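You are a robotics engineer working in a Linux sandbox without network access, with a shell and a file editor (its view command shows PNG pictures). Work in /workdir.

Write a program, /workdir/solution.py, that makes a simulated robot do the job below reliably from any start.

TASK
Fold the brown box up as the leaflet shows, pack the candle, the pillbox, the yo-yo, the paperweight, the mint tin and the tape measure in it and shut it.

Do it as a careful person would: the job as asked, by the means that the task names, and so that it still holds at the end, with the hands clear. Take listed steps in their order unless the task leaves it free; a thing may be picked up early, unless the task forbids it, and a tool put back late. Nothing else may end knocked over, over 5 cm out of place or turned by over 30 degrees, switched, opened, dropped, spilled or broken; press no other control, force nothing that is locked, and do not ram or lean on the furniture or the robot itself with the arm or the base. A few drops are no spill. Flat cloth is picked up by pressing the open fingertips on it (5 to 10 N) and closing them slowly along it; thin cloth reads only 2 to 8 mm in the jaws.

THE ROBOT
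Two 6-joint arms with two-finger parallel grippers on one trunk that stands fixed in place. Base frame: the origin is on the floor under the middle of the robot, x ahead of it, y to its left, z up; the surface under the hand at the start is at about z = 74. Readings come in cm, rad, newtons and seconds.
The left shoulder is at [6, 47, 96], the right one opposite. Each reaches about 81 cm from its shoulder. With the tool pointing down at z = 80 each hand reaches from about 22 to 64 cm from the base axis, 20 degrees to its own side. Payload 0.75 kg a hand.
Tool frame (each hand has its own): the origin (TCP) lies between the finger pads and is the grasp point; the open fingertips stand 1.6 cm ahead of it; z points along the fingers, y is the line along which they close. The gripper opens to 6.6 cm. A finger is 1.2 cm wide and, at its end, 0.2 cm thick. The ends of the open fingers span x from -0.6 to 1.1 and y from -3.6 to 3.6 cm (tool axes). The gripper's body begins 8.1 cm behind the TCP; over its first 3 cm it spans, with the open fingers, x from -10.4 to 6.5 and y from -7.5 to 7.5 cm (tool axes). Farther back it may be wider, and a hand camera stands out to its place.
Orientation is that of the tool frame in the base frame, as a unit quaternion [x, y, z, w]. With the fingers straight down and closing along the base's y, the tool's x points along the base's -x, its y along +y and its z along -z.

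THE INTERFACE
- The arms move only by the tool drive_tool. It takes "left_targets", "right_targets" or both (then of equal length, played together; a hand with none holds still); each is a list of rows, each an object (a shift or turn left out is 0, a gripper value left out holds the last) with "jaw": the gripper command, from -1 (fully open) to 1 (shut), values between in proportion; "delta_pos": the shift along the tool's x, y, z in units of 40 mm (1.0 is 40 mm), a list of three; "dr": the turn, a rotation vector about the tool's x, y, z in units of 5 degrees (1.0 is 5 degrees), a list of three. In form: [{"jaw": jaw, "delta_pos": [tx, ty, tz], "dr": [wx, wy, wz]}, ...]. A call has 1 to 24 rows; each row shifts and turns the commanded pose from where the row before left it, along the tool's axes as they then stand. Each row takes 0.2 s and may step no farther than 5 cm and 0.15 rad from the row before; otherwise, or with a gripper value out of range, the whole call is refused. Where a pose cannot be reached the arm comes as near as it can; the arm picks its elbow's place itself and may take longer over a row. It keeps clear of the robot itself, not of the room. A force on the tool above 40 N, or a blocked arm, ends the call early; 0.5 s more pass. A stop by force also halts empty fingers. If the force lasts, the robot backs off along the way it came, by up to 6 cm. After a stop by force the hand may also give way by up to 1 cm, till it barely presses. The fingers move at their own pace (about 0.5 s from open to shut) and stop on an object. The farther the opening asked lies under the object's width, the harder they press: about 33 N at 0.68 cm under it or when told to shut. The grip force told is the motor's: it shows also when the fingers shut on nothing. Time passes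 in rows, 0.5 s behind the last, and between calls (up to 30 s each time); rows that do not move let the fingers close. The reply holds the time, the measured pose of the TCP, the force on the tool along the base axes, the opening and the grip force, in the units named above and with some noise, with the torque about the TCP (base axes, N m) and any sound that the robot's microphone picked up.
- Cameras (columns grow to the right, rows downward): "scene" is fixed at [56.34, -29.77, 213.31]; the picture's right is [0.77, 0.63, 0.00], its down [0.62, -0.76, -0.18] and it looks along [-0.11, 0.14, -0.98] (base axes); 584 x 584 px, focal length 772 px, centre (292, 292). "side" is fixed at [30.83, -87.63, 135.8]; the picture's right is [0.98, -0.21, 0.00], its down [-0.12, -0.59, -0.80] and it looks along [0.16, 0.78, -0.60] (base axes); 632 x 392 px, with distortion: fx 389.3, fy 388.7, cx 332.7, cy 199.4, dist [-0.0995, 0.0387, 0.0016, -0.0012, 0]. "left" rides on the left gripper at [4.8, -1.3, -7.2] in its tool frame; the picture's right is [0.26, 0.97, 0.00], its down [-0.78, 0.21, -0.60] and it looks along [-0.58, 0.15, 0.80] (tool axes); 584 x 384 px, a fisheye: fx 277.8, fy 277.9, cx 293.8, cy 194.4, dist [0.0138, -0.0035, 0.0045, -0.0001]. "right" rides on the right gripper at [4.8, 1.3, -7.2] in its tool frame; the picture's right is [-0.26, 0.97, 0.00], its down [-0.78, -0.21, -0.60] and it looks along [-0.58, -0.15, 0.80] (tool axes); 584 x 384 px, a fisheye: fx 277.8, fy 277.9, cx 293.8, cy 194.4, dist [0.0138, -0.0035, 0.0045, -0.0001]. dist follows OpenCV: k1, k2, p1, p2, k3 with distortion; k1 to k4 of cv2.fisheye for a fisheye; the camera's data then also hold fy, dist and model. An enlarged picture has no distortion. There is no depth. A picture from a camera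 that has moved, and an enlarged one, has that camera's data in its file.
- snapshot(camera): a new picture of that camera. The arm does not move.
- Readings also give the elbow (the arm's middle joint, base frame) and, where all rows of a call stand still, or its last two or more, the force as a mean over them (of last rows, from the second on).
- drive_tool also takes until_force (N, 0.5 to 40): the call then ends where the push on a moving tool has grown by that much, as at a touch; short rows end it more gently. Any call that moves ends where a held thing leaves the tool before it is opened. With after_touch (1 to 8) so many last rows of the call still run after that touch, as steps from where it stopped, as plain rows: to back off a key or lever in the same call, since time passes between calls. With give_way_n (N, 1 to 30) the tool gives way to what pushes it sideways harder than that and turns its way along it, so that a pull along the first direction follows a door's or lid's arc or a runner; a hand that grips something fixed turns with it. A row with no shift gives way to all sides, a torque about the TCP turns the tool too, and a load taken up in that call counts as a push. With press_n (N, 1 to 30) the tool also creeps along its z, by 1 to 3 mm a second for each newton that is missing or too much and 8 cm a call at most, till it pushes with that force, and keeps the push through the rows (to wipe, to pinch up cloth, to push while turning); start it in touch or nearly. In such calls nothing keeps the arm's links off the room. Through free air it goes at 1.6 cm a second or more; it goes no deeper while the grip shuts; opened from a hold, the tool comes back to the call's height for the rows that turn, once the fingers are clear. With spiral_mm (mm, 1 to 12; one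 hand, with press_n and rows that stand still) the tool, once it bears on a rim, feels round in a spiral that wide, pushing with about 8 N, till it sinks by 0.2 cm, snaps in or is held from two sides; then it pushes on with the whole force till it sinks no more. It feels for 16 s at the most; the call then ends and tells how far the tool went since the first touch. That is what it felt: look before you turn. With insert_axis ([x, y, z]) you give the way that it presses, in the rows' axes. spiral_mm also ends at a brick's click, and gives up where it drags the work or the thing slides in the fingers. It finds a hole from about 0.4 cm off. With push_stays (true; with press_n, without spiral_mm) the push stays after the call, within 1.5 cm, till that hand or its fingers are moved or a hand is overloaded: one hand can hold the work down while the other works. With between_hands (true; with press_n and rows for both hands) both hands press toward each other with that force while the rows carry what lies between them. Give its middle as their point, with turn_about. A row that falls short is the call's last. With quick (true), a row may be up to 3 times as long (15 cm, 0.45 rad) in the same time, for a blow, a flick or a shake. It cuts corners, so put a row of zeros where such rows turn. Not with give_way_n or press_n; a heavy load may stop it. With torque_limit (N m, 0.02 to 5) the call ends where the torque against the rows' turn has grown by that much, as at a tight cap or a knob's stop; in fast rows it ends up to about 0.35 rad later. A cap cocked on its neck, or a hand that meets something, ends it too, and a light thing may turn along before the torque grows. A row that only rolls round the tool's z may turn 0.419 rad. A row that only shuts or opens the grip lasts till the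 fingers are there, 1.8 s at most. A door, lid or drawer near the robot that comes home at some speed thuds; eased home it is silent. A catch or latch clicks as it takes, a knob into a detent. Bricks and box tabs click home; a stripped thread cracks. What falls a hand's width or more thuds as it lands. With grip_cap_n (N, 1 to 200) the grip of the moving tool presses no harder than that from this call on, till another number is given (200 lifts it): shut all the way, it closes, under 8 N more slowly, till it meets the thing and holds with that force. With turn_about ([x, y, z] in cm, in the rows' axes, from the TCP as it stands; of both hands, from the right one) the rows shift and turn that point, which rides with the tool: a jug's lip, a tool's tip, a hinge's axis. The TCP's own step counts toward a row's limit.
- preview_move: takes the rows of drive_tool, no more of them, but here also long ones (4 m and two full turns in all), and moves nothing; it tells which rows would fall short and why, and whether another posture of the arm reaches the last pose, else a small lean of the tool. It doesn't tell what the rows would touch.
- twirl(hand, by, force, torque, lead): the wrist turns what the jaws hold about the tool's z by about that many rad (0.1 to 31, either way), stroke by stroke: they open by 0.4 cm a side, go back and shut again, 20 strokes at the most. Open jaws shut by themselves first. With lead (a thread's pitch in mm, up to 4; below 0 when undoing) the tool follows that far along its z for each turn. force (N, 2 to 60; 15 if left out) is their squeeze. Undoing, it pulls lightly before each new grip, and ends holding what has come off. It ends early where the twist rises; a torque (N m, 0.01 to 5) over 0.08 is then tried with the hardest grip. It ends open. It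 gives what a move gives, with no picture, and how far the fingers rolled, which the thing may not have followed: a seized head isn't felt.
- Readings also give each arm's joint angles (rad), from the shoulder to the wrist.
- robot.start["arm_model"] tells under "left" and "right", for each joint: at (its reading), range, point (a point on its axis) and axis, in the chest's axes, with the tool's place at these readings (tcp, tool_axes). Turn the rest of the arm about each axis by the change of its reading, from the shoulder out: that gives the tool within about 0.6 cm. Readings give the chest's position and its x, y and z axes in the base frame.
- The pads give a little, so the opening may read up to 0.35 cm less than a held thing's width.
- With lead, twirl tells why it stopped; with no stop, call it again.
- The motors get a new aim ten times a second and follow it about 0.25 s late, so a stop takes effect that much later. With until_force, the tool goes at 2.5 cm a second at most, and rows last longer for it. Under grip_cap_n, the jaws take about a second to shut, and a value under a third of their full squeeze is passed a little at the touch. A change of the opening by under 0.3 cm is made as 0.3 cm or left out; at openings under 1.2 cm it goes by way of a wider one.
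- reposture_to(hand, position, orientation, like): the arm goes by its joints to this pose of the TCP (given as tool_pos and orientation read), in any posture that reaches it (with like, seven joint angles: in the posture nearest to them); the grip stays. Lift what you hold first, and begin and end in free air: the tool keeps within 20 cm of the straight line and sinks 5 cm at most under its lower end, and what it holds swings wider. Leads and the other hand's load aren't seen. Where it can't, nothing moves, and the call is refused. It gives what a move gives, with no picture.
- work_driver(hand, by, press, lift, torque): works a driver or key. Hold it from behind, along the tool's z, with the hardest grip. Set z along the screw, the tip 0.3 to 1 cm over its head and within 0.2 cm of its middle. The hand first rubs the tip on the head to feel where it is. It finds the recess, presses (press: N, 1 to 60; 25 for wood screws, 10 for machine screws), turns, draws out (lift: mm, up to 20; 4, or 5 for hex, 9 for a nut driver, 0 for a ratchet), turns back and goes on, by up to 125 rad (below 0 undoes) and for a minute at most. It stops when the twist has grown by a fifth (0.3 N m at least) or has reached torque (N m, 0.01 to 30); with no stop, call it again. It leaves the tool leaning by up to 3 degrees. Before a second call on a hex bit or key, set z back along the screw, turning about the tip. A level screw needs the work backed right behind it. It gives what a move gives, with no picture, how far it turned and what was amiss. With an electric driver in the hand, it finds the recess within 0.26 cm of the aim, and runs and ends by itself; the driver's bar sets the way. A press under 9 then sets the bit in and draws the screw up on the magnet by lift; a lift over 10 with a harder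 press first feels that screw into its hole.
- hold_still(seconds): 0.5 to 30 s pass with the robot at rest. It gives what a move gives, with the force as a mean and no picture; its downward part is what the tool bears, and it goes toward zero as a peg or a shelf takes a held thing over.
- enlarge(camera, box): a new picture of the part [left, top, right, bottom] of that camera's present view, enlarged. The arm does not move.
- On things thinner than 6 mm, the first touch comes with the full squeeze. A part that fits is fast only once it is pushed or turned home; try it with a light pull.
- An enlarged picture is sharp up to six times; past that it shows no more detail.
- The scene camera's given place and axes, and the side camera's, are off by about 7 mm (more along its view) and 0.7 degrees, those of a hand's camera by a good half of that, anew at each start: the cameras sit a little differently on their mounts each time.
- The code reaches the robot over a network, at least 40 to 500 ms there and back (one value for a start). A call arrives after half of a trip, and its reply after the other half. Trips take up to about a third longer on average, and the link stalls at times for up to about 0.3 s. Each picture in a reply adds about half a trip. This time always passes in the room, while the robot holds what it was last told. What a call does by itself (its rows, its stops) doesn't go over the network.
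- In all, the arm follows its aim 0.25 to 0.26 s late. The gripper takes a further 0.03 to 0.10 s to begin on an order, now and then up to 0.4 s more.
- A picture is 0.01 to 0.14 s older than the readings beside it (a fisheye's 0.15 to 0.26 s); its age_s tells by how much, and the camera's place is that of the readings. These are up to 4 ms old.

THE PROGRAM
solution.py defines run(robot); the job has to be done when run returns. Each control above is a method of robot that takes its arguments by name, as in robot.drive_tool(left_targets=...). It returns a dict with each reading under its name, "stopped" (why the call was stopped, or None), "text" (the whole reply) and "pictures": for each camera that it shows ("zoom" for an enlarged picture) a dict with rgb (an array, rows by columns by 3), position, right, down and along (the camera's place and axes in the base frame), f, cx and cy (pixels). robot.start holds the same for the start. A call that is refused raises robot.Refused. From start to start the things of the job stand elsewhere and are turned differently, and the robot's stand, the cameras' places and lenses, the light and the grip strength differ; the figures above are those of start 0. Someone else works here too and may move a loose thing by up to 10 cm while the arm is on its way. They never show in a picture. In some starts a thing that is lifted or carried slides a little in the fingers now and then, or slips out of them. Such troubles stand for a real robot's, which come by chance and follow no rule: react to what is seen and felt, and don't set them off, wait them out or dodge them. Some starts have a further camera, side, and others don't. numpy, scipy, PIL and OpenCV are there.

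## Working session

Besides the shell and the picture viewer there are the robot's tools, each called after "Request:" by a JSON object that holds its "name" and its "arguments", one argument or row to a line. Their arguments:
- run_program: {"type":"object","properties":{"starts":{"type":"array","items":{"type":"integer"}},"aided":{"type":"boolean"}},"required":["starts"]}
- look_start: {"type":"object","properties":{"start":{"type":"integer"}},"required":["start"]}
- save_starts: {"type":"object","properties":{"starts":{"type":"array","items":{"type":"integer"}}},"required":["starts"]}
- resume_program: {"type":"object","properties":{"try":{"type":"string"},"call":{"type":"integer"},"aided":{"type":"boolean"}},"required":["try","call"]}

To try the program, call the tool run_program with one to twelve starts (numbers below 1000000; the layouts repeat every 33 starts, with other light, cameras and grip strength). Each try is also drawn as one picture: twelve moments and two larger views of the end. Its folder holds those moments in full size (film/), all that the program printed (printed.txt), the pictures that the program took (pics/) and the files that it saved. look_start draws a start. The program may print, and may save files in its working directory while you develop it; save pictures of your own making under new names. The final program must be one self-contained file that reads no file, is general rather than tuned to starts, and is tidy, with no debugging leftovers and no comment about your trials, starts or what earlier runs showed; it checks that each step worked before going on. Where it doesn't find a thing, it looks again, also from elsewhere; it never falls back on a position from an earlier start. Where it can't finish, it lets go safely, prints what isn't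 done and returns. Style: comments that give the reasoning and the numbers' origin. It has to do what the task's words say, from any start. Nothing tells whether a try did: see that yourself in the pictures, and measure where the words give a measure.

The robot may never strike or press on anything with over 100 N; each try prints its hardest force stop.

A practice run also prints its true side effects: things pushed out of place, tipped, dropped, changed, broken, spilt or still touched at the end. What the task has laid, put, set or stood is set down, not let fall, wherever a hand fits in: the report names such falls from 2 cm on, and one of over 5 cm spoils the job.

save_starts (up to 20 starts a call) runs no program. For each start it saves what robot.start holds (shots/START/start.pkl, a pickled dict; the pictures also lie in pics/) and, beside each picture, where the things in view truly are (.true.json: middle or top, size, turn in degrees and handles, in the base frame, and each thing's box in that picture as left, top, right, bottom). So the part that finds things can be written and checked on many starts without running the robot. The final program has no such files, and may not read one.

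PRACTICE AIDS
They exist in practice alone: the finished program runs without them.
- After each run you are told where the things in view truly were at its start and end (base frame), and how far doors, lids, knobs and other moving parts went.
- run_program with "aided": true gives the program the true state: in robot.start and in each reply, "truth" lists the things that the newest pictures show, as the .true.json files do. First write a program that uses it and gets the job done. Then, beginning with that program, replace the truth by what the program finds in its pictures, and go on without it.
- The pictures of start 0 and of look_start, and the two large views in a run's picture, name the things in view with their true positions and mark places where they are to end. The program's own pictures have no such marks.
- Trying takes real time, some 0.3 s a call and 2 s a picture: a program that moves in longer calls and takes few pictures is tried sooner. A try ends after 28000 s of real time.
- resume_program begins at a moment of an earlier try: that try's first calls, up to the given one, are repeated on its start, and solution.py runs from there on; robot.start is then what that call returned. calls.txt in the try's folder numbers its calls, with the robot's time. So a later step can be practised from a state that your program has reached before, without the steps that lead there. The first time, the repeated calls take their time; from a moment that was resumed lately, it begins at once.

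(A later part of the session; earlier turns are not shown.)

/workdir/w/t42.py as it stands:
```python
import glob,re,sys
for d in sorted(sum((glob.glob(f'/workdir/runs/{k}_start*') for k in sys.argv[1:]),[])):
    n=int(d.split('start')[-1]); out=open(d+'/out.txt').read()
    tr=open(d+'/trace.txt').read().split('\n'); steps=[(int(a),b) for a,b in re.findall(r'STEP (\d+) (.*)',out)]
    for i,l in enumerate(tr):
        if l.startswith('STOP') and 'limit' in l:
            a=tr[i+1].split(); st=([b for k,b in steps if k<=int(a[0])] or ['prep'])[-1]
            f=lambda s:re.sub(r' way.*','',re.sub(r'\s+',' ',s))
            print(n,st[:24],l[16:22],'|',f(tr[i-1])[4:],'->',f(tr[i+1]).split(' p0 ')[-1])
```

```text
truly, at the start (base frame, cm): brown box middle [46.2, -14.8, 74.1], turned 150.0 degrees; candle middle [39.1, 12.5, 76.2], turned 0.0 degrees; brown box inside top [46.2, -15.0, 74.3], turned 150.0 degrees; pillbox middle [48.1, 12.5, 75.8], turned 0.0 degrees; yo-yo middle [39.1, 21.5, 76.2], turned 0.0 degrees; paperweight middle [48.1, 21.5, 75.9], turned 0.0 degrees; mint tin middle [39.2, 30.5, 75.7], turned 0.0 degrees; tape measure middle [48.2, 30.3, 75.7], turned 0.0 degrees; blue kit board middle [43.6, 21.5, 74.4], turned 0.0 degrees; brown box right side middle [35.5, -8.6, 74.1], turned to 0.0 degrees (shut 90.0, open 0.0); brown box right back ear middle [30.1, -18.1, 74.1], turned to 0.0 degrees (shut 90.0, open 0.0); towel basket middle [68.5, 44.0, 77.5], turned -90.0 degrees; dishtowel middle [71.2, 42.7, 76.5], its own corners [[71.6, 55.6, 74.5], [64.3, 41.8, 74.7], [77.2, 31.1, 74.5], [77.6, 44.0, 76.1]], 22% lying open; brown box right front ear middle [41.0, 1.1, 74.1], turned to -0.0 degrees (shut 90.0, open 0.0); brown box right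 lid wing middle [25.6, -27.9, 74.1], turned to 0.0 degrees (shut 90.0, open 0.0); brown box back wall middle [40.8, -24.3, 74.1], turned to -0.0 degrees (shut 90.0, open 0.0)
truly, at the end (base frame, cm): brown box middle [40.5, -11.2, 74.1], turned -167.0 degrees; candle middle [35.1, -15.3, 75.6], turned -46.0 degrees; brown box inside top [40.6, -11.4, 74.3], turned -167.0 degrees; pillbox middle [33.3, -9.2, 75.2], turned 44.0 degrees; yo-yo middle [40.8, -15.1, 75.6], turned 60.0 degrees; paperweight middle [39.0, -8.3, 75.3], turned -47.0 degrees; mint tin middle [46.9, -13.0, 75.1], turned -79.0 degrees; tape measure middle [45.6, -7.2, 75.2], turned 44.0 degrees; brown box right back ear middle [34.9, -21.1, 76.4], turned to 89.4 degrees (shut 90.0, open 0.0); brown box back wall middle [42.5, -19.8, 76.4], turned to 87.1 degrees (shut 90.0, open 0.0); blue kit board middle [44.0, 22.5, 74.4], turned 2.0 degrees; brown box right lid wing middle [31.2, -13.7, 77.1], turned to 90.5 degrees (shut 90.0, open 0.0); brown box lid middle [40.7, -11.9, 78.9], turned to 91.4 degrees (shut 90.0, open 0.0); brown box right side middle [30.6, -13.5, 76.4], turned to 90.0 degrees (shut 90.0, open 0.0); brown box left back ear middle [49.8, -17.7, 76.4], turned to 89.4 degrees (shut 90.0, open 0.0); brown box left lid wing middle [50.1, -9.5, 77.1], turned to 90.4 degrees (shut 90.0, open 0.0)
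truly, parts that move: brown box right side turns from 90 (shut) to 0 (open) degrees: 0 at the start, 0 to 144 on the way, 90 at the end; brown box right back ear turns from 90 (shut) to 0 (open) degrees: 0 at the start, -20.2 to 172 on the way, 89.4 at the end; brown box right front ear turns from 90 (shut) to 0 (open) degrees: -0 at the start, -20.2 to 131.2 on the way, 89.6 at the end; brown box right lid wing turns from 90 (shut) to 0 (open) degrees: 0 at the start, 0 to 161.6 on the way, 90.5 at the end; brown box back wall turns from 90 (shut) to 0 (open) degrees: -0 at the start, -1.3 to 90.7 on the way, 87.1 at the end; brown box left lid wing turns from 90 (shut) to 0 (open) degrees: 0 at the start, 0 to 162 on the way, 90.4 at the end; brown box lid flap turns from 90 (shut) to 0 (open) degrees: 0 at the start, 0 to 141.5 on the way, 87.8 at the end; brown box lid turns from 90 (shut) to 0 (open) degrees: -0 at the start, -1.6 to 93.8 on the way, 91.4 at the end

start 220: the program ran to its end; ended at 2258 s after 1143 calls; force stops 1, the hardest at 49 N; side effects: none; picture: runs/126_start220/film.png
truly, at the start (base frame, cm): brown box middle [42.0, -15.5, 74.1], turned -154.0 degrees; candle middle [34.2, 23.9, 76.2], turned -92.0 degrees; brown box inside top [42.1, -15.6, 74.3], turned -154.0 degrees; pillbox middle [34.0, 14.9, 75.8], turned -92.0 degrees; yo-yo middle [43.2, 23.6, 76.2], turned -92.0 degrees; paperweight middle [43.0, 14.6, 75.9], turned -92.0 degrees; mint tin middle [52.2, 23.4, 75.7], turned -92.0 degrees; tape measure middle [51.7, 14.4, 75.7], turned -92.0 degrees; blue kit board middle [43.1, 19.1, 74.4], turned -92.0 degrees; brown box right front ear middle [26.0, -10.8, 74.1], turned to -0.0 degrees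 (shut 90.0, open 0.0); brown box inner wall middle [35.0, -1.0, 74.1], turned to 0.0 degrees (shut 90.0, open 0.0); brown box wall top middle [36.1, -3.3, 74.1], turned to -0.0 degrees (shut 90.0, open 0.0); brown box front wall middle [37.2, -5.6, 74.1], turned to -0.0 degrees (shut 90.0, open 0.0); brown box right side middle [30.8, -20.9, 74.1], turned to 0.0 degrees (shut 90.0, open 0.0); brown box left front ear middle [48.3, 0.0, 74.1], turned to -0.0 degrees (shut 90.0, open 0.0); brown box left side middle [53.2, -10.0, 74.1], turned to 0.0 degrees (shut 90.0, open 0.0)
truly, at the end (base frame, cm): brown box middle [36.6, -11.3, 74.1], turned -176.0 degrees; candle middle [30.7, -14.9, 75.6], turned -91.0 degrees; brown box inside top [36.6, -11.5, 74.3], turned -176.0 degrees; pillbox middle [29.9, -8.6, 75.2], turned -88.0 degrees; yo-yo middle [36.7, -15.1, 75.6], turned -87.0 degrees; paperweight middle [35.4, -8.3, 75.3], turned -116.0 degrees; mint tin middle [42.4, -14.0, 75.1], turned -88.0 degrees; tape measure middle [42.2, -7.7, 75.2], turned -86.0 degrees; brown box back wall middle [37.3, -20.0, 76.4], turned to 87.2 degrees (shut 90.0, open 0.0); brown box right back ear middle [29.7, -20.2, 76.4], turned to 89.7 degrees (shut 90.0, open 0.0); brown box left back ear middle [44.8, -19.0, 76.4], turned to 89.4 degrees (shut 90.0, open 0.0); blue kit board middle [43.1, 19.1, 74.4], turned -92.0 degrees; brown box lid middle [36.6, -12.0, 78.6], turned to 93.0 degrees (shut 90.0, open 0.0); brown box right lid wing middle [26.9, -12.5, 76.9], turned to 89.6 degrees (shut 90.0, open 0.0); brown box right side middle [26.5, -12.1, 76.4], turned to 90.5 degrees (shut 90.0, open 0.0); brown box left lid wing middle [46.1, -11.0, 76.9], turned to 96.3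 degrees (shut 90.0, open 0.0)
truly, parts that move: brown box right front ear turns from 90 (shut) to 0 (open) degrees: -0 at the start, -41.4 to 129.8 on the way, 89.6 at the end; brown box inner wall turns from 90 (shut) to 0 (open) degrees: 0 at the start, -0.5 to 109 on the way, 89.5 at the end; brown box wall top turns from 90 (shut) to 0 (open) degrees: -0 at the start, -0.3 to 98.5 on the way, 89.6 at the end; brown box front wall turns from 90 (shut) to 0 (open) degrees: -0 at the start, -1.4 to 90.7 on the way, 89.4 at the end; brown box right side turns from 90 (shut) to 0 (open) degrees: 0 at the start, 0 to 149.7 on the way, 90.5 at the end; brown box left front ear turns from 90 (shut) to 0 (open) degrees: -0 at the start, -12.2 to 123.5 on the way, 89.8 at the end; brown box left side turns from 90 (shut) to 0 (open) degrees: 0 at the start, 0 to 142.3 on the way, 89.5 at the end; brown box right lid wing turns from 90 (shut) to 0 (open) degrees: 0 at the start, 0 to 160.6 on the way, 89.6 at the end

start 221: the program ran to its end; ended at 2047 s after 1034 calls; force stops 0; side effects: none; picture: runs/126_start221/film.png
truly, at the start (base frame, cm): brown box middle [41.7, -18.4, 74.1], turned 156.0 degrees; candle middle [31.7, 19.7, 76.2], turned -98.0 degrees; brown box inside top [41.6, -18.5, 74.3], turned 156.0 degrees; pillbox middle [30.4, 10.7, 75.8], turned -98.0 degrees; yo-yo middle [40.6, 18.4, 76.2], turned -98.0 degrees; paperweight middle [39.3, 9.5, 75.9], turned -98.0 degrees; mint tin middle [49.5, 17.1, 75.7], turned -98.0 degrees; tape measure middle [48.0, 8.3, 75.7], turned -98.0 degrees; blue kit board middle [39.9, 13.9, 74.4], turned -98.0 degrees; brown box right front ear middle [34.8, -3.2, 74.1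], turned to -0.0 degrees (shut 90.0, open 0.0); brown box right side middle [30.3, -13.4, 74.1], turned to 0.0 degrees (shut 90.0, open 0.0); brown box front wall middle [46.1, -8.4, 74.1], turned to -0.0 degrees (shut 90.0, open 0.0); brown box wall top middle [47.1, -6.0, 74.1], turned to -0.0 degrees (shut 90.0, open 0.0); brown box inner wall middle [48.1, -3.7, 74.1], turned to 0.0 degrees (shut 90.0, open 0.0); brown box right back ear middle [26.0, -23.4, 74.1], turned to 0.0 degrees (shut 90.0, open 0.0); brown box back wall middle [37.3, -28.4, 74.1], turned to -0.0 degrees (shut 90.0, open 0.0)
truly, at the end (base frame, cm): brown box middle [37.0, -12.6, 74.1], turned -175.0 degrees; candle middle [31.0, -16.0, 75.6], turned -93.0 degrees; brown box inside top [37.0, -12.8, 74.3], turned -175.0 degrees; pillbox middle [30.1, -10.0, 75.2], turned -123.0 degrees; yo-yo middle [36.9, -16.6, 75.6], turned -61.0 degrees; paperweight middle [35.6, -10.2, 75.3], turned -177.0 degrees; mint tin middle [42.9, -15.1, 75.1], turned -86.0 degrees; tape measure middle [42.0, -8.9, 75.2], turned -138.0 degrees; brown box right back ear middle [30.2, -21.6, 76.4], turned to 89.5 degrees (shut 90.0, open 0.0); brown box back wall middle [37.8, -21.3, 76.4], turned to 87.3 degrees (shut 90.0, open 0.0); brown box left back ear middle [45.3, -20.3, 76.4], turned to 89.6 degrees (shut 90.0, open 0.0); blue kit board middle [39.9, 13.9, 74.4], turned -98.0 degrees; brown box lid middle [37.1, -13.3, 78.5], turned to 93.7 degrees (shut 90.0, open 0.0); brown box right lid wing middle [27.5, -13.9, 76.8], turned to 92.2 degrees (shut 90.0, open 0.0); brown box right side middle [26.9, -13.5, 76.4], turned to 90.3 degrees (shut 90.0, open 0.0); brown box left lid wing middle [46.5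, -12.2, 76.8], turned to 96.1 degrees (shut 90.0, open 0.0)
truly, parts that move: brown box right front ear turns from 90 (shut) to 0 (open) degrees: -0 at the start, -28.1 to 130.9 on the way, 89.6 at the end; brown box right side turns from 90 (shut) to 0 (open) degrees: 0 at the start, 0 to 146.9 on the way, 90.3 at the end; brown box front wall turns from 90 (shut) to 0 (open) degrees: -0 at the start, -0.1 to 90.7 on the way, 89.4 at the end; brown box wall top turns from 90 (shut) to 0 (open) degrees: -0 at the start, -0 to 98.5 on the way, 91.7 at the end; brown box inner wall turns from 90 (shut) to 0 (open) degrees: 0 at the start, -0.5 to 109.1 on the way, 87.4 at the end; brown box right back ear turns from 90 (shut) to 0 (open) degrees: 0 at the start, -28.1 to 172 on the way, 89.5 at the end; brown box back wall turns from 90 (shut) to 0 (open) degrees: -0 at the start, -0.9 to 90.8 on the way, 87.3 at the end; brown box left lid wing turns from 90 (shut) to 0 (open) degrees: 0 at the start, 0 to 172 on the way, 96.1 at the end

start 222: the program ran to its end; ended at 2204 s after 1148 calls; force stops 0; side effects: none; picture: runs/126_start222/film.png
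truly, at the start (base frame, cm): brown box middle [43.9, -7.4, 74.1], turned -171.0 degrees; candle middle [68.0, 20.6, 76.2], turned 90.0 degrees; brown box inside top [44.0, -7.6, 74.3], turned -171.0 degrees; pillbox middle [68.0, 29.6, 75.8], turned 90.0 degrees; yo-yo middle [59.0, 20.6, 76.2], turned 90.0 degrees; paperweight middle [59.0, 29.6, 75.9], turned 90.0 degrees; mint tin middle [50.0, 20.6, 75.7], turned 90.0 degrees; tape measure middle [50.3, 29.6, 75.7], turned 90.0 degrees; brown box right side middle [31.7, -9.5, 74.1], turned to 0.0 degrees (shut 90.0, open 0.0); brown box right front ear middle [29.9, 1.6, 74.1], turned to -0.0 degrees (shut 90.0, open 0.0); brown box front wall middle [42.2, 3.3, 74.1], turned to -0.0 degrees (shut 90.0, open 0.0); brown box wall top middle [41.7, 5.9, 74.1], turned to -0.0 degrees (shut 90.0, open 0.0); brown box inner wall middle [41.3, 8.4, 74.1], turned to 0.0 degrees (shut 90.0, open 0.0); brown box right back ear middle [33.5, -20.2, 74.1], turned to 0.0 degrees (shut 90.0, open 0.0); brown box back wall middle [45.7, -18.2, 74.1], turned to -0.0 degrees (shut 90.0, open 0.0); brown box left side middle [56.2, -5.4, 74.1], turned to 0.0 degrees (shut 90.0, open 0.0)
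truly, at the end (base frame, cm): brown box middle [41.0, -8.9, 74.1], turned -176.0 degrees; candle middle [34.7, -13.2, 75.6], turned 91.0 degrees; brown box inside top [41.0, -9.1, 74.3], turned -176.0 degrees; pillbox middle [34.5, -6.9, 75.2], turned 78.0 degrees; yo-yo middle [41.0, -13.6, 75.6], turned -26.0 degrees; paperweight middle [40.0, -6.9, 75.3], turned 63.0 degrees; mint tin middle [46.7, -12.6, 75.1], turned 93.0 degrees; tape measure middle [46.6, -6.4, 75.2], turned 94.0 degrees; brown box right back ear middle [33.9, -17.7, 76.4], turned to 89.4 degrees (shut 90.0, open 0.0); brown box back wall middle [41.6, -17.7, 76.4], turned to 87.4 degrees (shut 90.0, open 0.0); brown box left back ear middle [49.2, -16.8, 76.4], turned to 89.4 degrees (shut 90.0, open 0.0); brown box lid middle [41.1, -9.6, 78.3], turned to 94.9 degrees (shut 90.0, open 0.0); brown box right lid wing middle [31.5, -10.0, 76.6], turned to 93.3 degrees (shut 90.0, open 0.0); brown box right side middle [30.9, -9.5, 76.4], turned to 89.6 degrees (shut 90.0, open 0.0); brown box right front ear middle [33.2, -1.0, 76.4], turned to 89.6 degrees (shut 90.0, open 0.0); brown box wall top middle [40.5, -0.6, 78.6], turned to 91.9 degrees (shut 90.0, open 0.0)
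truly, parts that move: brown box right side turns from 90 (shut) to 0 (open) degrees: 0 at the start, 0 to 147.3 on the way, 89.6 at the end; brown box right front ear turns from 90 (shut) to 0 (open) degrees: -0 at the start, -28.9 to 109 on the way, 89.6 at the end; brown box front wall turns from 90 (shut) to 0 (open) degrees: -0 at the start, -0.1 to 92.8 on the way, 89.4 at the end; brown box wall top turns from 90 (shut) to 0 (open) degrees: -0 at the start, -0 to 98.5 on the way, 91.9 at the end; brown box inner wall turns from 90 (shut) to 0 (open) degrees: 0 at the start, -0.5 to 108.9 on the way, 87.2 at the end; brown box right back ear turns from 90 (shut) to 0 (open) degrees: 0 at the start, -28.9 to 172 on the way, 89.4 at the end; brown box back wall turns from 90 (shut) to 0 (open) degrees: -0 at the start, -0.5 to 90.6 on the way, 87.4 at the end; brown box left side turns from 90 (shut) to 0 (open) degrees: 0 at the start, 0 to 150.3 on the way, 89.6 at the end

start 223: the program ran to its end; ended at 2145 s after 1040 calls; force stops 0; side effects: none; picture: runs/126_start223/film.png
truly, at the start (base frame, cm): brown box middle [42.5, -14.9, 74.1], turned 162.0 degrees; candle middle [30.8, 26.1, 76.2], turned -91.0 degrees; brown box inside top [42.5, -15.0, 74.3], turned 162.0 degrees; pillbox middle [30.6, 17.1, 75.8], turned -91.0 degrees; yo-yo middle [39.8, 26.0, 76.2], turned -91.0 degrees; paperweight middle [39.6, 17.0, 75.9], turned -91.0 degrees; mint tin middle [48.8, 25.9, 75.7], turned -91.0 degrees; tape measure middle [48.4, 16.9, 75.7], turned -91.0 degrees; blue kit board middle [39.7, 21.5, 74.4], turned -91.0 degrees; brown box right front ear middle [34.1, -0.5, 74.1], turned to -0.0 degrees (shut 90.0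, open 0.0); brown box right side middle [30.7, -11.1, 74.1], turned to 0.0 degrees (shut 90.0, open 0.0); brown box front wall middle [45.9, -4.5, 74.1], turned to -0.0 degrees (shut 90.0, open 0.0); brown box right back ear middle [27.4, -21.4, 74.1], turned to 0.0 degrees (shut 90.0, open 0.0); brown box wall top middle [46.7, -2.0, 74.1], turned to -0.0 degrees (shut 90.0, open 0.0); brown box inner wall middle [47.4, 0.4, 74.1], turned to 0.0 degrees (shut 90.0, open 0.0); brown box back wall middle [39.2, -25.3, 74.1], turned to -0.0 degrees (shut 90.0, open 0.0)
truly, at the end (base frame, cm): brown box middle [39.1, -11.4, 74.1], turned -172.0 degrees; candle middle [33.3, -15.2, 75.6], turned -83.0 degrees; brown box inside top [39.1, -11.6, 74.3], turned -172.0 degrees; pillbox middle [31.8, -9.3, 75.2], turned -38.0 degrees; yo-yo middle [38.7, -15.4, 75.6], turned -23.0 degrees; paperweight middle [37.7, -8.5, 75.3], turned -173.0 degrees; mint tin middle [45.3, -14.0, 75.1], turned -82.0 degrees; tape measure middle [44.3, -8.2, 75.2], turned -83.0 degrees; brown box right back ear middle [32.7, -20.7, 76.4], turned to 89.4 degrees (shut 90.0, open 0.0); brown box back wall middle [40.2, -20.1, 76.4], turned to 87.7 degrees (shut 90.0, open 0.0); blue kit board middle [39.7, 21.5, 74.4], turned -91.0 degrees; brown box lid middle [39.2, -12.1, 78.4], turned to 93.7 degrees (shut 90.0, open 0.0); brown box left back ear middle [47.8, -18.7, 76.4], turned to 89.4 degrees (shut 90.0, open 0.0); brown box right lid wing middle [29.5, -13.2, 76.7], turned to 91.1 degrees (shut 90.0, open 0.0); brown box right side middle [29.0, -12.8, 76.4], turned to 90.0 degrees (shut 90.0, open 0.0); brown box left lid wing middle [48.7, -10.5, 76.7], turned to 90.6 degrees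 (shut 90.0, open 0.0)
truly, parts that move: brown box right front ear turns from 90 (shut) to 0 (open) degrees: -0 at the start, -19.6 to 134.6 on the way, 89.6 at the end; brown box right side turns from 90 (shut) to 0 (open) degrees: 0 at the start, 0 to 142.9 on the way, 90 at the end; brown box front wall turns from 90 (shut) to 0 (open) degrees: -0 at the start, -0.1 to 90.7 on the way, 89.4 at the end; brown box right back ear turns from 90 (shut) to 0 (open) degrees: 0 at the start, -19.6 to 172 on the way, 89.4 at the end; brown box wall top turns from 90 (shut) to 0 (open) degrees: -0 at the start, -0 to 98.5 on the way, 91.8 at the end; brown box inner wall turns from 90 (shut) to 0 (open) degrees: 0 at the start, -0.2 to 109.3 on the way, 87.3 at the end; brown box back wall turns from 90 (shut) to 0 (open) degrees: -0 at the start, -1.4 to 90.7 on the way, 87.7 at the end; brown box left lid wing turns from 90 (shut) to 0 (open) degrees: 0 at the start, 0 to 169.1 on the way, 90.6 at the end

start 224: the program ran to its end; ended at 1684 s after 980 calls; force stops 0; side effects: none; picture: runs/126_start224/film.png
truly, at the start (base frame, cm): brown box middle [47.2, -15.0, 74.1], turned 175.0 degrees; candle middle [48.1, 28.7, 76.2], turned 179.0 degrees; brown box inside top [47.2, -15.2, 74.3], turned 175.0 degrees; pillbox middle [39.1, 28.9, 75.8], turned 179.0 degrees; yo-yo middle [47.9, 19.7, 76.2], turned 179.0 degrees; paperweight middle [38.9, 19.9, 75.9], turned 179.0 degrees; mint tin middle [47.7, 10.7, 75.7], turned 179.0 degrees; tape measure middle [38.7, 11.2, 75.7], turned 179.0 degrees; blue kit board middle [43.4, 19.8, 74.4], turned 179.0 degrees; brown box right front ear middle [35.8, -2.8, 74.1], turned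 to -0.0 degrees (shut 90.0, open 0.0); brown box right side middle [34.8, -13.9, 74.1], turned to 0.0 degrees (shut 90.0, open 0.0); brown box front wall middle [48.2, -4.1, 74.1], turned to -0.0 degrees (shut 90.0, open 0.0); brown box wall top middle [48.4, -1.5, 74.1], turned to -0.0 degrees (shut 90.0, open 0.0); brown box right back ear middle [33.9, -24.7, 74.1], turned to 0.0 degrees (shut 90.0, open 0.0); brown box inner wall middle [48.6, 1.0, 74.1], turned to 0.0 degrees (shut 90.0, open 0.0); brown box back wall middle [46.2, -25.9, 74.1], turned to -0.0 degrees (shut 90.0, open 0.0)
truly, at the end (base frame, cm): brown box middle [40.3, -9.0, 74.1], turned -176.0 degrees; candle middle [34.5, -12.5, 75.6], turned 169.0 degrees; brown box inside top [40.3, -9.2, 74.3], turned -176.0 degrees; pillbox middle [34.0, -6.4, 75.2], turned 164.0 degrees; yo-yo middle [40.1, -13.1, 75.6], turned 168.0 degrees; paperweight middle [39.5, -6.1, 75.3], turned -176.0 degrees; mint tin middle [46.3, -12.0, 75.1], turned 95.0 degrees; tape measure middle [46.0, -5.9, 75.2], turned 138.0 degrees; brown box right back ear middle [33.3, -17.9, 76.4], turned to 89.4 degrees (shut 90.0, open 0.0); brown box back wall middle [40.9, -17.8, 76.4], turned to 87.4 degrees (shut 90.0, open 0.0); blue kit board middle [43.4, 19.9, 74.4], turned 179.0 degrees; brown box left back ear middle [48.5, -16.8, 76.4], turned to 89.4 degrees (shut 90.0, open 0.0); brown box right lid wing middle [30.7, -10.2, 76.6], turned to 92.2 degrees (shut 90.0, open 0.0); brown box lid middle [40.3, -9.7, 78.3], turned to 94.9 degrees (shut 90.0, open 0.0); brown box right side middle [30.1, -9.8, 76.4], turned to 89.6 degrees (shut 90.0, open 0.0); brown box right front ear middle [32.4, -1.2, 76.4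], turned to 89.6 degrees (shut 90.0, open 0.0)
truly, parts that move: brown box right front ear turns from 90 (shut) to 0 (open) degrees: -0 at the start, -25.7 to 130.6 on the way, 89.6 at the end; brown box right side turns from 90 (shut) to 0 (open) degrees: 0 at the start, 0 to 145.5 on the way, 89.6 at the end; brown box front wall turns from 90 (shut) to 0 (open) degrees: -0 at the start, -0.1 to 93 on the way, 89.3 at the end; brown box wall top turns from 90 (shut) to 0 (open) degrees: -0 at the start, -0 to 98.6 on the way, 89.9 at the end; brown box right back ear turns from 90 (shut) to 0 (open) degrees: 0 at the start, -25.7 to 172 on the way, 89.4 at the end; brown box inner wall turns from 90 (shut) to 0 (open) degrees: 0 at the start, -1 to 109 on the way, 89.2 at the end; brown box back wall turns from 90 (shut) to 0 (open) degrees: -0 at the start, -0.6 to 90.8 on the way, 87.4 at the end; brown box right lid wing turns from 90 (shut) to 0 (open) degrees: 0 at the start, 0 to 165.8 on the way, 92.2 at the end
```

```bash
cd /workdir && ls runs | tail -15 && grep -E "Stopped|Giving" runs/126_*/out.txt | head -30; python3 w/t42.py 126
```

```text
125_start211
125_start212
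125_start213
126_start207
126_start214
126_start215
126_start216
126_start217
126_start218
126_start219
126_start220
126_start221
126_start222
126_start223
126_start224
runs/126_start207/out.txt:Stopped (the force on the tool passed its limit at 40 N); looking again.
runs/126_start214/out.txt:Stopped (the force on the tool passed its limit at 48 N); looking again.
runs/126_start214/out.txt:Stopped (the grip on the tape measure is amiss); looking again.
runs/126_start215/out.txt:Stopped (the force on the tool passed its limit at 40 N); looking again.
runs/126_start215/out.txt:Stopped (the held thing left the tool); looking again.
runs/126_start216/out.txt:Stopped (the force on the tool passed its limit at 40 N); looking again.
runs/126_start217/out.txt:Stopped (the force on the tool passed its limit at 40 N); looking again.
runs/126_start217/out.txt:Stopped (the force on the tool passed its limit at 40 N); looking again.
runs/126_start218/out.txt:Stopped (the box has moved); looking again.
runs/126_start218/out.txt:Stopped (something is in the way); looking again.
runs/126_start218/out.txt:Stopped (the held thing left the tool); looking again.
runs/126_start218/out.txt:Stopped (the grip on the tape measure is amiss); looking again.
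runs/126_start220/out.txt:Stopped (the force on the tool passed its limit at 49 N); looking again.
runs/126_start221/out.txt:Stopped (the yo-yo is not where it was); looking again.
runs/126_start223/out.txt:Stopped (the grip on the tape measure is amiss); looking again.
207 folding the near wing row 3  | 1618 r 2 [-10.94 -22.5 0.26] e [-0.93 -0.3 -0.16] F [-5. 2. 33.] p31 w0.0/4.44 f9.2 -> w0.0/3.89 f6.4
214 folding the near wing row 1  | 1140 r 2 [-10.94 -22.44 0.36] e [-0.17 -0.07 -0.18] F [ 3. 4. 33.] p32 w5.9/5.92 f0.1 -> w0.0/4.62 f4.6
215 folding the near wing row 5  | 1074 r 5 [ -9.56 -22.5 0.96] e [-0.08 -0.04 -0.11] F [-12. -4. 28.] p37 w4.6/5.88 f8.8 -> w3.8/5.18 f3.5
216 folding the near wing row 3  | 829 r 2 [-10.62 -22.47 1.72] e [-0.16 -0.01 -0.45] F [-11. -4. 30.] p39 w0.0/4.25 f12.2 -> w0.0/3.68 f12.8
217 folding the near side row 1  | 256 r 5 [-8.34 -0.06 0.88] e [ 0.2 -0.21 -0.03] F [-17. -10. 25.] p20 w0.8/1.12 f25.9 -> w0.6/1.05 f26.0
217 folding the far side row 2  | 322 r 4 [11.77 0. 0.97] e [ 0.3 0.05 -0.05] F [18. 9. 18.] p28 w0.0/5.15 f13.7 -> w0.0/4.8 f0.0
220 folding the near wing row 1  | 1150 r 2 [-10.94 -22.45 0.33] e [-0. -0.18 -0.16] F [ 4. 5. 35.] p39 w5.9/5.85 f0.1 -> w0.0/4.82 f0.2
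```

```bash
cd /workdir && cat runs/126_start214/out.txt | cut -c1-220 | tail -80
```

```text
   way r (1, 10, 45) 1.5
  look 567 t1092 [ 38.  -11.2] 2 nw3
  carry to [ 39. -11.] 4.0
  look 579 t1122 [ 39.  -10.9] 4 
   way r (1, 10, 45) 1.4
   STOP 592 row 1 (right hand): the force on the tool passed its limit 
Stopped (the force on the tool passed its limit at 48 N); looking again.
  look 599 t1150 [ 39.2 -10.3] 8 nw0
  look 625 t1195 [ 39.6 -10. ] 10 nw22
  look 646 t1233 [ 39.9 -10.2] 10 nw93
STEP 646 folding the tuck
   STOP 664 row 2 (right hand): the held thing left the tool; the comma
  look 670 t1278 [39.7 -9.7] 10 K18
  look 691 t1316 [39.2 -6.9] 10 K21
  look 710 t1352 [38.7 -4. ] 10 K63
STEP 710 squaring the back ears
  look 741 t1419 [38.8 -4. ] 10 fbe93 nbe92
STEP 741 raising the back wall
   way r near 3.8
  look 763 t1476 [38.7 -3.9] 10 B30
STEP 763 packing the candle, the pillbox, the yo-yo, the paperweight, the mint tin, the tape measure
  carry to [ 39. -12.] 4.0
  look 775 t1504 [ 38.8 -12.2] 4 
  things cand pill yo-y pape mint tape
  move 777 candle left [57.6 14.6] -> [34.3  1.7] pitch 15 
     seen [0. 0.] w 4.48
  look 799 t1554 [ 38.8 -12.2] 4 
  things cand pill yo-y pape mint tape
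  move 801 candle right [34.2  1.8] -> [ 33.1 -15.5] pitch 0 packs
     seen [0. 0.] w 4.48
  look 824 t1600 [ 38.8 -12.2] 4 
  things cand[-5.7 -3.1] pill yo-y pape mint tape
  move 825 pillbox left [58.7 23.6] -> [30.3  3.8] pitch 5 
     seen [0. 0.] w 3.78
  look 847 t1647 [ 38.8 -12.2] 4 
  things cand[-5.7 -3.1] pill yo-y pape mint tape
  move 849 pillbox right [29.9  4.4] -> [32.5 -9.5] pitch 0 packs
     seen [0. 0.] w 3.78
  look 873 t1695 [ 38.8 -12.2] 4 
  things cand[-5.7 -3.1] pill[-6.3  3.2] yo-y pape mint tape
  move 874 yo-yo left [48.5 15.8] -> [31.9  1.8] pitch 0 
     seen [0. 0.] w 4.83
  look 896 t1741 [ 38.8 -12.2] 4 
  things cand[-5.7 -3.1] pill[-6.3  3.2] yo-y pape mint tape
  move 898 yo-yo right [31.6  2.5] -> [ 39.2 -16. ] pitch 0 packs
     seen [0. 0.] w 4.79
  look 918 t1786 [ 38.8 -12.2] 4 
  things cand[-5.7 -3.1] pill[-6.3  3.2] yo-y[-0.  -3.9] pape mint tape
  move 919 paperweight left [49.8 24.7] -> [30.2  3.8] pitch 0 
     seen [-0.11  0.02] w 4.44
  look 941 t1831 [ 38.8 -12.2] 4 
  things cand[-5.7 -3.1] pill[-6.3  3.2] yo-y[-0.  -3.9] pape mint tape
  move 943 paperweight right [29.8  4.1] -> [38.  -9.3] pitch 0 packs
     seen [-0.12 -0.12] w 4.44
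  look 967 t1880 [ 38.8 -12.1] 3 
  things cand[-5.7 -3.1] pill[-6.3  3.1] yo-y[ 0.  -3.9] pape[-0.5  2.6] mint tape
  move 968 mint tin left [39.7 17.1] -> [30.2  3.9] pitch 0 
     seen [-0.12  0.02] w 4.13
  look 990 t1923 [ 38.8 -12.1] 3 
  things cand[-5.7 -3.1] pill[-6.3  3.2] yo-y[ 0. -4.] pape[-0.5  2.6] mint tape
  move 992 mint tin right [29.9  4.2] -> [ 45.  -14.9] pitch 0 packs
     seen [0.01 0.14] w 4.13
  look 1014 t1970 [ 38.8 -12.1] 3 
  things cand[-5.7 -3.1] pill[-6.3  3.2] yo-y[ 0. -4.] pape[-0.5  2.6] mint[ 5.7 -2.9] tape
  move 1015 tape measure left [40.8 26.1] -> [30.   1.8] pitch 0 
Stopped (the grip on the tape measure is amiss); looking again.
  look 1030 t1994 [ 38.8 -12.1] 3 
  things cand[-5.7 -3.1] pill[-6.3  3.2] yo-y[ 0. -4.] pape[-0.5  2.6] mint[ 5.7 -3. ] tape
  move 1032 tape measure left [40.4 26.2] -> [32.2  4.2] pitch 0 
     seen [-0.12 -0.12] w 4.87
  look 1052 t2038 [ 38.8 -12.1] 3 
  things cand[-5.7 -3.1] pill[-6.3  3.1] yo-y[ 0.  -3.9] pape[-0.5  2.6] mint[ 5.7 -2.9] tape
  move 1054 tape measure right [31.9  4.7] -> [44.4 -8.8] pitch 0 packs
     seen [0. 0.] w 4.79
  look 1077 t2085 [ 38.8 -12.1] 3 
  things cand[-5.7 -3.1] pill[-6.3  3.2] yo-y[ 0.  -3.9] pape[-0.5  2.6] mint[ 5.7 -2.9] tape[5.5 2.9]
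  look 1080 t2085 [ 38.8 -12.1] 3 
STEP 1080 shutting the lid
   way l (1, -4) 0.3
  look 1119 t2205 [ 38.6 -12.3] 4 B88
```

```bash
cd /workdir && cat runs/126_start207/out.txt | cut -c1-200 | grep -vE "^  things|seen" | head -150; ls runs/126_start214 | head -30; tail -5 runs/126_start214/printed.txt
```

```text
survey 3 board 546 [51. 22.] hidden 1 [49. 47.] t 12.6
cal right 8 [ 0.04 -0.36  0.08  4.49  0.55  1.88] [0.24 0.27 0.31] t 48.1
  look 43 t55 [40.5 -7. ] -29 
  carry to [43. -8.] -28.875732875423598
  look 59 t79 [42.4 -7.5] -28 
  carry to [43. -8.] -27.807858470585266
  look 76 t104 [42.5 -7.5] -28 
  carry to [43. -8.] -27.66775736284793
  look 94 t130 [42.7 -7.9] -27 
cal left 15 [-0.35 -0.47  0.5   1.26 -1.21  1.6 ] [ 0.02 -0.05 -0.14] t 166.1
  look 132 t176 [43.9 -9.2] -28 
STEP 132 folding the far side
  carry to [43. -9.] -28.477161118194182
  look 148 t200 [43.1 -8.9] -28 
   way r (-1, 10, 45) 2.8
  look 172 t243 [43.3 -8.9] -30 fs12
  look 192 t280 [41.1 -8. ] -29 fs39
  carry to [ 44. -10.] -28.9390107849064
  look 209 t309 [43.8 -9.6] -30 
   STOP 224 row 5 (right hand): the held thing left the tool; the comma
   STOP 225 row 1 (right hand): the held thing left the tool; the comma
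   STOP 226 row 1 (right hand): the held thing left the tool; the comma
   STOP 227 row 1 (right hand): the held thing left the tool; the comma
   STOP 228 row 1 (right hand): the held thing left the tool; the comma
   STOP 229 row 1 (right hand): the held thing left the tool; the comma
   STOP 230 row 1 (right hand): the held thing left the tool; the comma
   STOP 231 row 1 (right hand): the held thing left the tool; the comma
   STOP 232 row 1 (right hand): the held thing left the tool; the comma
   STOP 233 row 1 (right hand): the held thing left the tool; the comma
   STOP 234 row 1 (right hand): the held thing left the tool; the comma
   STOP 235 row 1 (right hand): the held thing left the tool; the comma
   STOP 236 row 1 (right hand): the held thing left the tool; the comma
   STOP 237 row 1 (right hand): the held thing left the tool; the comma
   STOP 238 row 1 (right hand): the held thing left the tool; the comma
   STOP 239 row 1 (right hand): the held thing left the tool; the comma
   STOP 240 row 1 (right hand): the held thing left the tool; the comma
   STOP 241 row 1 (right hand): the held thing left the tool; the comma
   STOP 242 row 1 (right hand): the held thing left the tool; the comma
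   STOP 243 row 1 (right hand): the held thing left the tool; the comma
   STOP 244 row 1 (right hand): the held thing left the tool; the comma
   STOP 245 row 1 (right hand): the held thing left the tool; the comma
   STOP 246 row 1 (right hand): the held thing left the tool; the comma
   STOP 247 row 1 (right hand): the held thing left the tool; the comma
   STOP 248 row 1 (right hand): the held thing left the tool; the comma
   STOP 249 row 1 (right hand): the held thing left the tool; the comma
   STOP 250 row 1 (right hand): the held thing left the tool; the comma
   STOP 251 row 1 (right hand): the held thing left the tool; the comma
   STOP 252 row 1 (right hand): the held thing left the tool; the comma
   STOP 253 row 1 (right hand): the held thing left the tool; the comma
   STOP 254 row 1 (right hand): the held thing left the tool; the comma
   STOP 255 row 1 (right hand): the held thing left the tool; the comma
   STOP 256 row 1 (right hand): the held thing left the tool; the comma
   STOP 257 row 1 (right hand): the held thing left the tool; the comma
   STOP 258 row 1 (right hand): the held thing left the tool; the comma
   STOP 259 row 1 (right hand): the held thing left the tool; the comma
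   STOP 260 row 1 (right hand): the held thing left the tool; the comma
   STOP 261 row 1 (right hand): the held thing left the tool; the comma
   STOP 262 row 1 (right hand): the held thing left the tool; the comma
   STOP 263 row 1 (right hand): the held thing left the tool; the comma
   STOP 264 row 1 (right hand): the held thing left the tool; the comma
   STOP 265 row 1 (right hand): the held thing left the tool; the comma
   STOP 266 row 1 (right hand): the held thing left the tool; the comma
   STOP 267 row 1 (right hand): the held thing left the tool; the comma
   STOP 268 row 1 (right hand): the held thing left the tool; the comma
   STOP 269 row 1 (right hand): the held thing left the tool; the comma
   STOP 270 row 1 (right hand): the held thing left the tool; the comma
   STOP 271 row 1 (right hand): the held thing left the tool; the comma
   STOP 272 row 1 (right hand): the held thing left the tool; the comma
   STOP 273 row 1 (right hand): the held thing left the tool; the comma
   STOP 274 row 1 (right hand): the held thing left the tool; the comma
   STOP 275 row 1 (right hand): the held thing left the tool; the comma
   STOP 276 row 1 (right hand): the held thing left the tool; the comma
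   STOP 277 row 1 (right hand): the held thing left the tool; the comma
   STOP 278 row 1 (right hand): the held thing left the tool; the comma
   STOP 279 row 1 (right hand): the held thing left the tool; the comma
   STOP 280 row 1 (right hand): the held thing left the tool; the comma
   STOP 281 row 1 (right hand): the held thing left the tool; the comma
   STOP 282 row 1 (right hand): the held thing left the tool; the comma
   STOP 283 row 1 (right hand): the held thing left the tool; the comma
   STOP 284 row 1 (right hand): the held thing left the tool; the comma
   STOP 285 row 1 (right hand): the held thing left the tool; the comma
   STOP 286 row 1 (right hand): the held thing left the tool; the comma
   STOP 287 row 1 (right hand): the held thing left the tool; the comma
   STOP 288 row 1 (right hand): the held thing left the tool; the comma
   STOP 289 row 1 (right hand): the held thing left the tool; the comma
   STOP 290 row 1 (right hand): the held thing left the tool; the comma
   STOP 291 row 1 (right hand): the held thing left the tool; the comma
   STOP 292 row 1 (right hand): the held thing left the tool; the comma
   STOP 293 row 1 (right hand): the held thing left the tool; the comma
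   STOP 294 row 1 (right hand): the held thing left the tool; the comma
   STOP 295 row 1 (right hand): the held thing left the tool; the comma
   STOP 296 row 1 (right hand): the held thing left the tool; the comma
   STOP 297 row 1 (right hand): the held thing left the tool; the comma
   STOP 298 row 1 (right hand): the held thing left the tool; the comma
   STOP 299 row 1 (right hand): the held thing left the tool; the comma
   STOP 300 row 1 (right hand): the held thing left the tool; the comma
   STOP 301 row 1 (right hand): the held thing left the tool; the comma
   STOP 302 row 1 (right hand): the held thing left the tool; the comma
   STOP 303 row 1 (right hand): the held thing left the tool; the comma
   STOP 304 row 1 (right hand): the held thing left the tool; the comma
   STOP 305 row 1 (right hand): the held thing left the tool; the comma
   STOP 306 row 1 (right hand): the held thing left the tool; the comma
   STOP 307 row 1 (right hand): the held thing left the tool; the comma
   STOP 308 row 1 (right hand): the held thing left the tool; the comma
   STOP 309 row 1 (right hand): the held thing left the tool; the comma
   STOP 310 row 1 (right hand): the held thing left the tool; the comma
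   STOP 311 row 1 (right hand): the held thing left the tool; the comma
   STOP 312 row 1 (right hand): the held thing left the tool; the comma
   STOP 313 row 1 (right hand): the held thing left the tool; the comma
   STOP 314 row 1 (right hand): the held thing left the tool; the comma
   STOP 315 row 1 (right hand): the held thing left the tool; the comma
   STOP 316 row 1 (right hand): the held thing left the tool; the comma
   STOP 317 row 1 (right hand): the held thing left the tool; the comma
   STOP 318 row 1 (right hand): the held thing left the tool; the comma
   STOP 319 row 1 (right hand): the held thing left the tool; the comma
   STOP 320 row 1 (right hand): the held thing left the tool; the comma
   STOP 321 row 1 (right hand): the held thing left the tool; the comma
   STOP 322 row 1 (right hand): the held thing left the tool; the comma
   STOP 323 row 1 (right hand): the held thing left the tool; the comma
   STOP 324 row 1 (right hand): the held thing left the tool; the comma
   STOP 325 row 1 (right hand): the held thing left the tool; the comma
   STOP 326 row 1 (right hand): the held thing left the tool; the comma
   STOP 327 row 1 (right hand): the held thing left the tool; the comma
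   STOP 328 row 1 (right hand): the held thing left the tool; the comma
   STOP 329 row 1 (right hand): the held thing left the tool; the comma
   STOP 330 row 1 (right hand): the held thing left the tool; the comma
   STOP 331 row 1 (right hand): the held thing left the tool; the comma
   STOP 332 row 1 (right hand): the held thing left the tool; the comma
   STOP 333 row 1 (right hand): the held thing left the tool; the comma
   STOP 334 row 1 (right hand): the held thing left the tool; the comma
   STOP 335 row 1 (right hand): the held thing left the tool; the comma
   STOP 336 row 1 (right hand): the held thing left the tool; the comma
   STOP 337 row 1 (right hand): the held thing left the tool; the comma
   STOP 338 row 1 (right hand): the held thing left the tool; the comma
   STOP 339 row 1 (right hand): the held thing left the tool; the comma
   STOP 340 row 1 (right hand): the held thing left the tool; the comma
   STOP 341 row 1 (right hand): the held thing left the tool; the comma
   STOP 342 row 1 (right hand): the held thing left the tool; the comma
   STOP 343 row 1 (right hand): the held thing left the tool; the comma
   STOP 344 row 1 (right hand): the held thing left the tool; the comma
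   STOP 345 row 1 (right hand): the held thing left the tool; the comma
   STOP 346 row 1 (right hand): the held thing left the tool; the comma
   STOP 347 row 1 (right hand): the held thing left the tool; the comma
   STOP 348 row 1 (right hand): the held thing left the tool; the comma
   STOP 349 row 1 (right hand): the held thing left the tool; the comma
   STOP 350 row 1 (right hand): the held thing left the tool; the comma
   STOP 351 row 1 (right hand): the held thing left the tool; the comma
   STOP 352 row 1 (right hand): the held thing left the tool; the comma
   STOP 353 row 1 (right hand): the held thing left the tool; the comma
   STOP 354 row 1 (right hand): the held thing left the tool; the comma
calls.txt
d001_look.pkl
d002_look.pkl
d003_look.pkl
d004_look.pkl
d005_look.pkl
d006_look.pkl
d007_look.pkl
d008_look.pkl
d009_look.pkl
d010_look.pkl
d011_look.pkl
d012_look.pkl
d013_look.pkl
d014_look.pkl
d015_look.pkl
d016_look.pkl
d017_look.pkl
d018_look.pkl
d019_look.pkl
d020_look.pkl
d021_look.pkl
d022_look.pkl
d023_look.pkl
d024_look.pkl
d025_look.pkl
d026_look.pkl
d027_look.pkl
d028_look.pkl
d029_look.pkl
```

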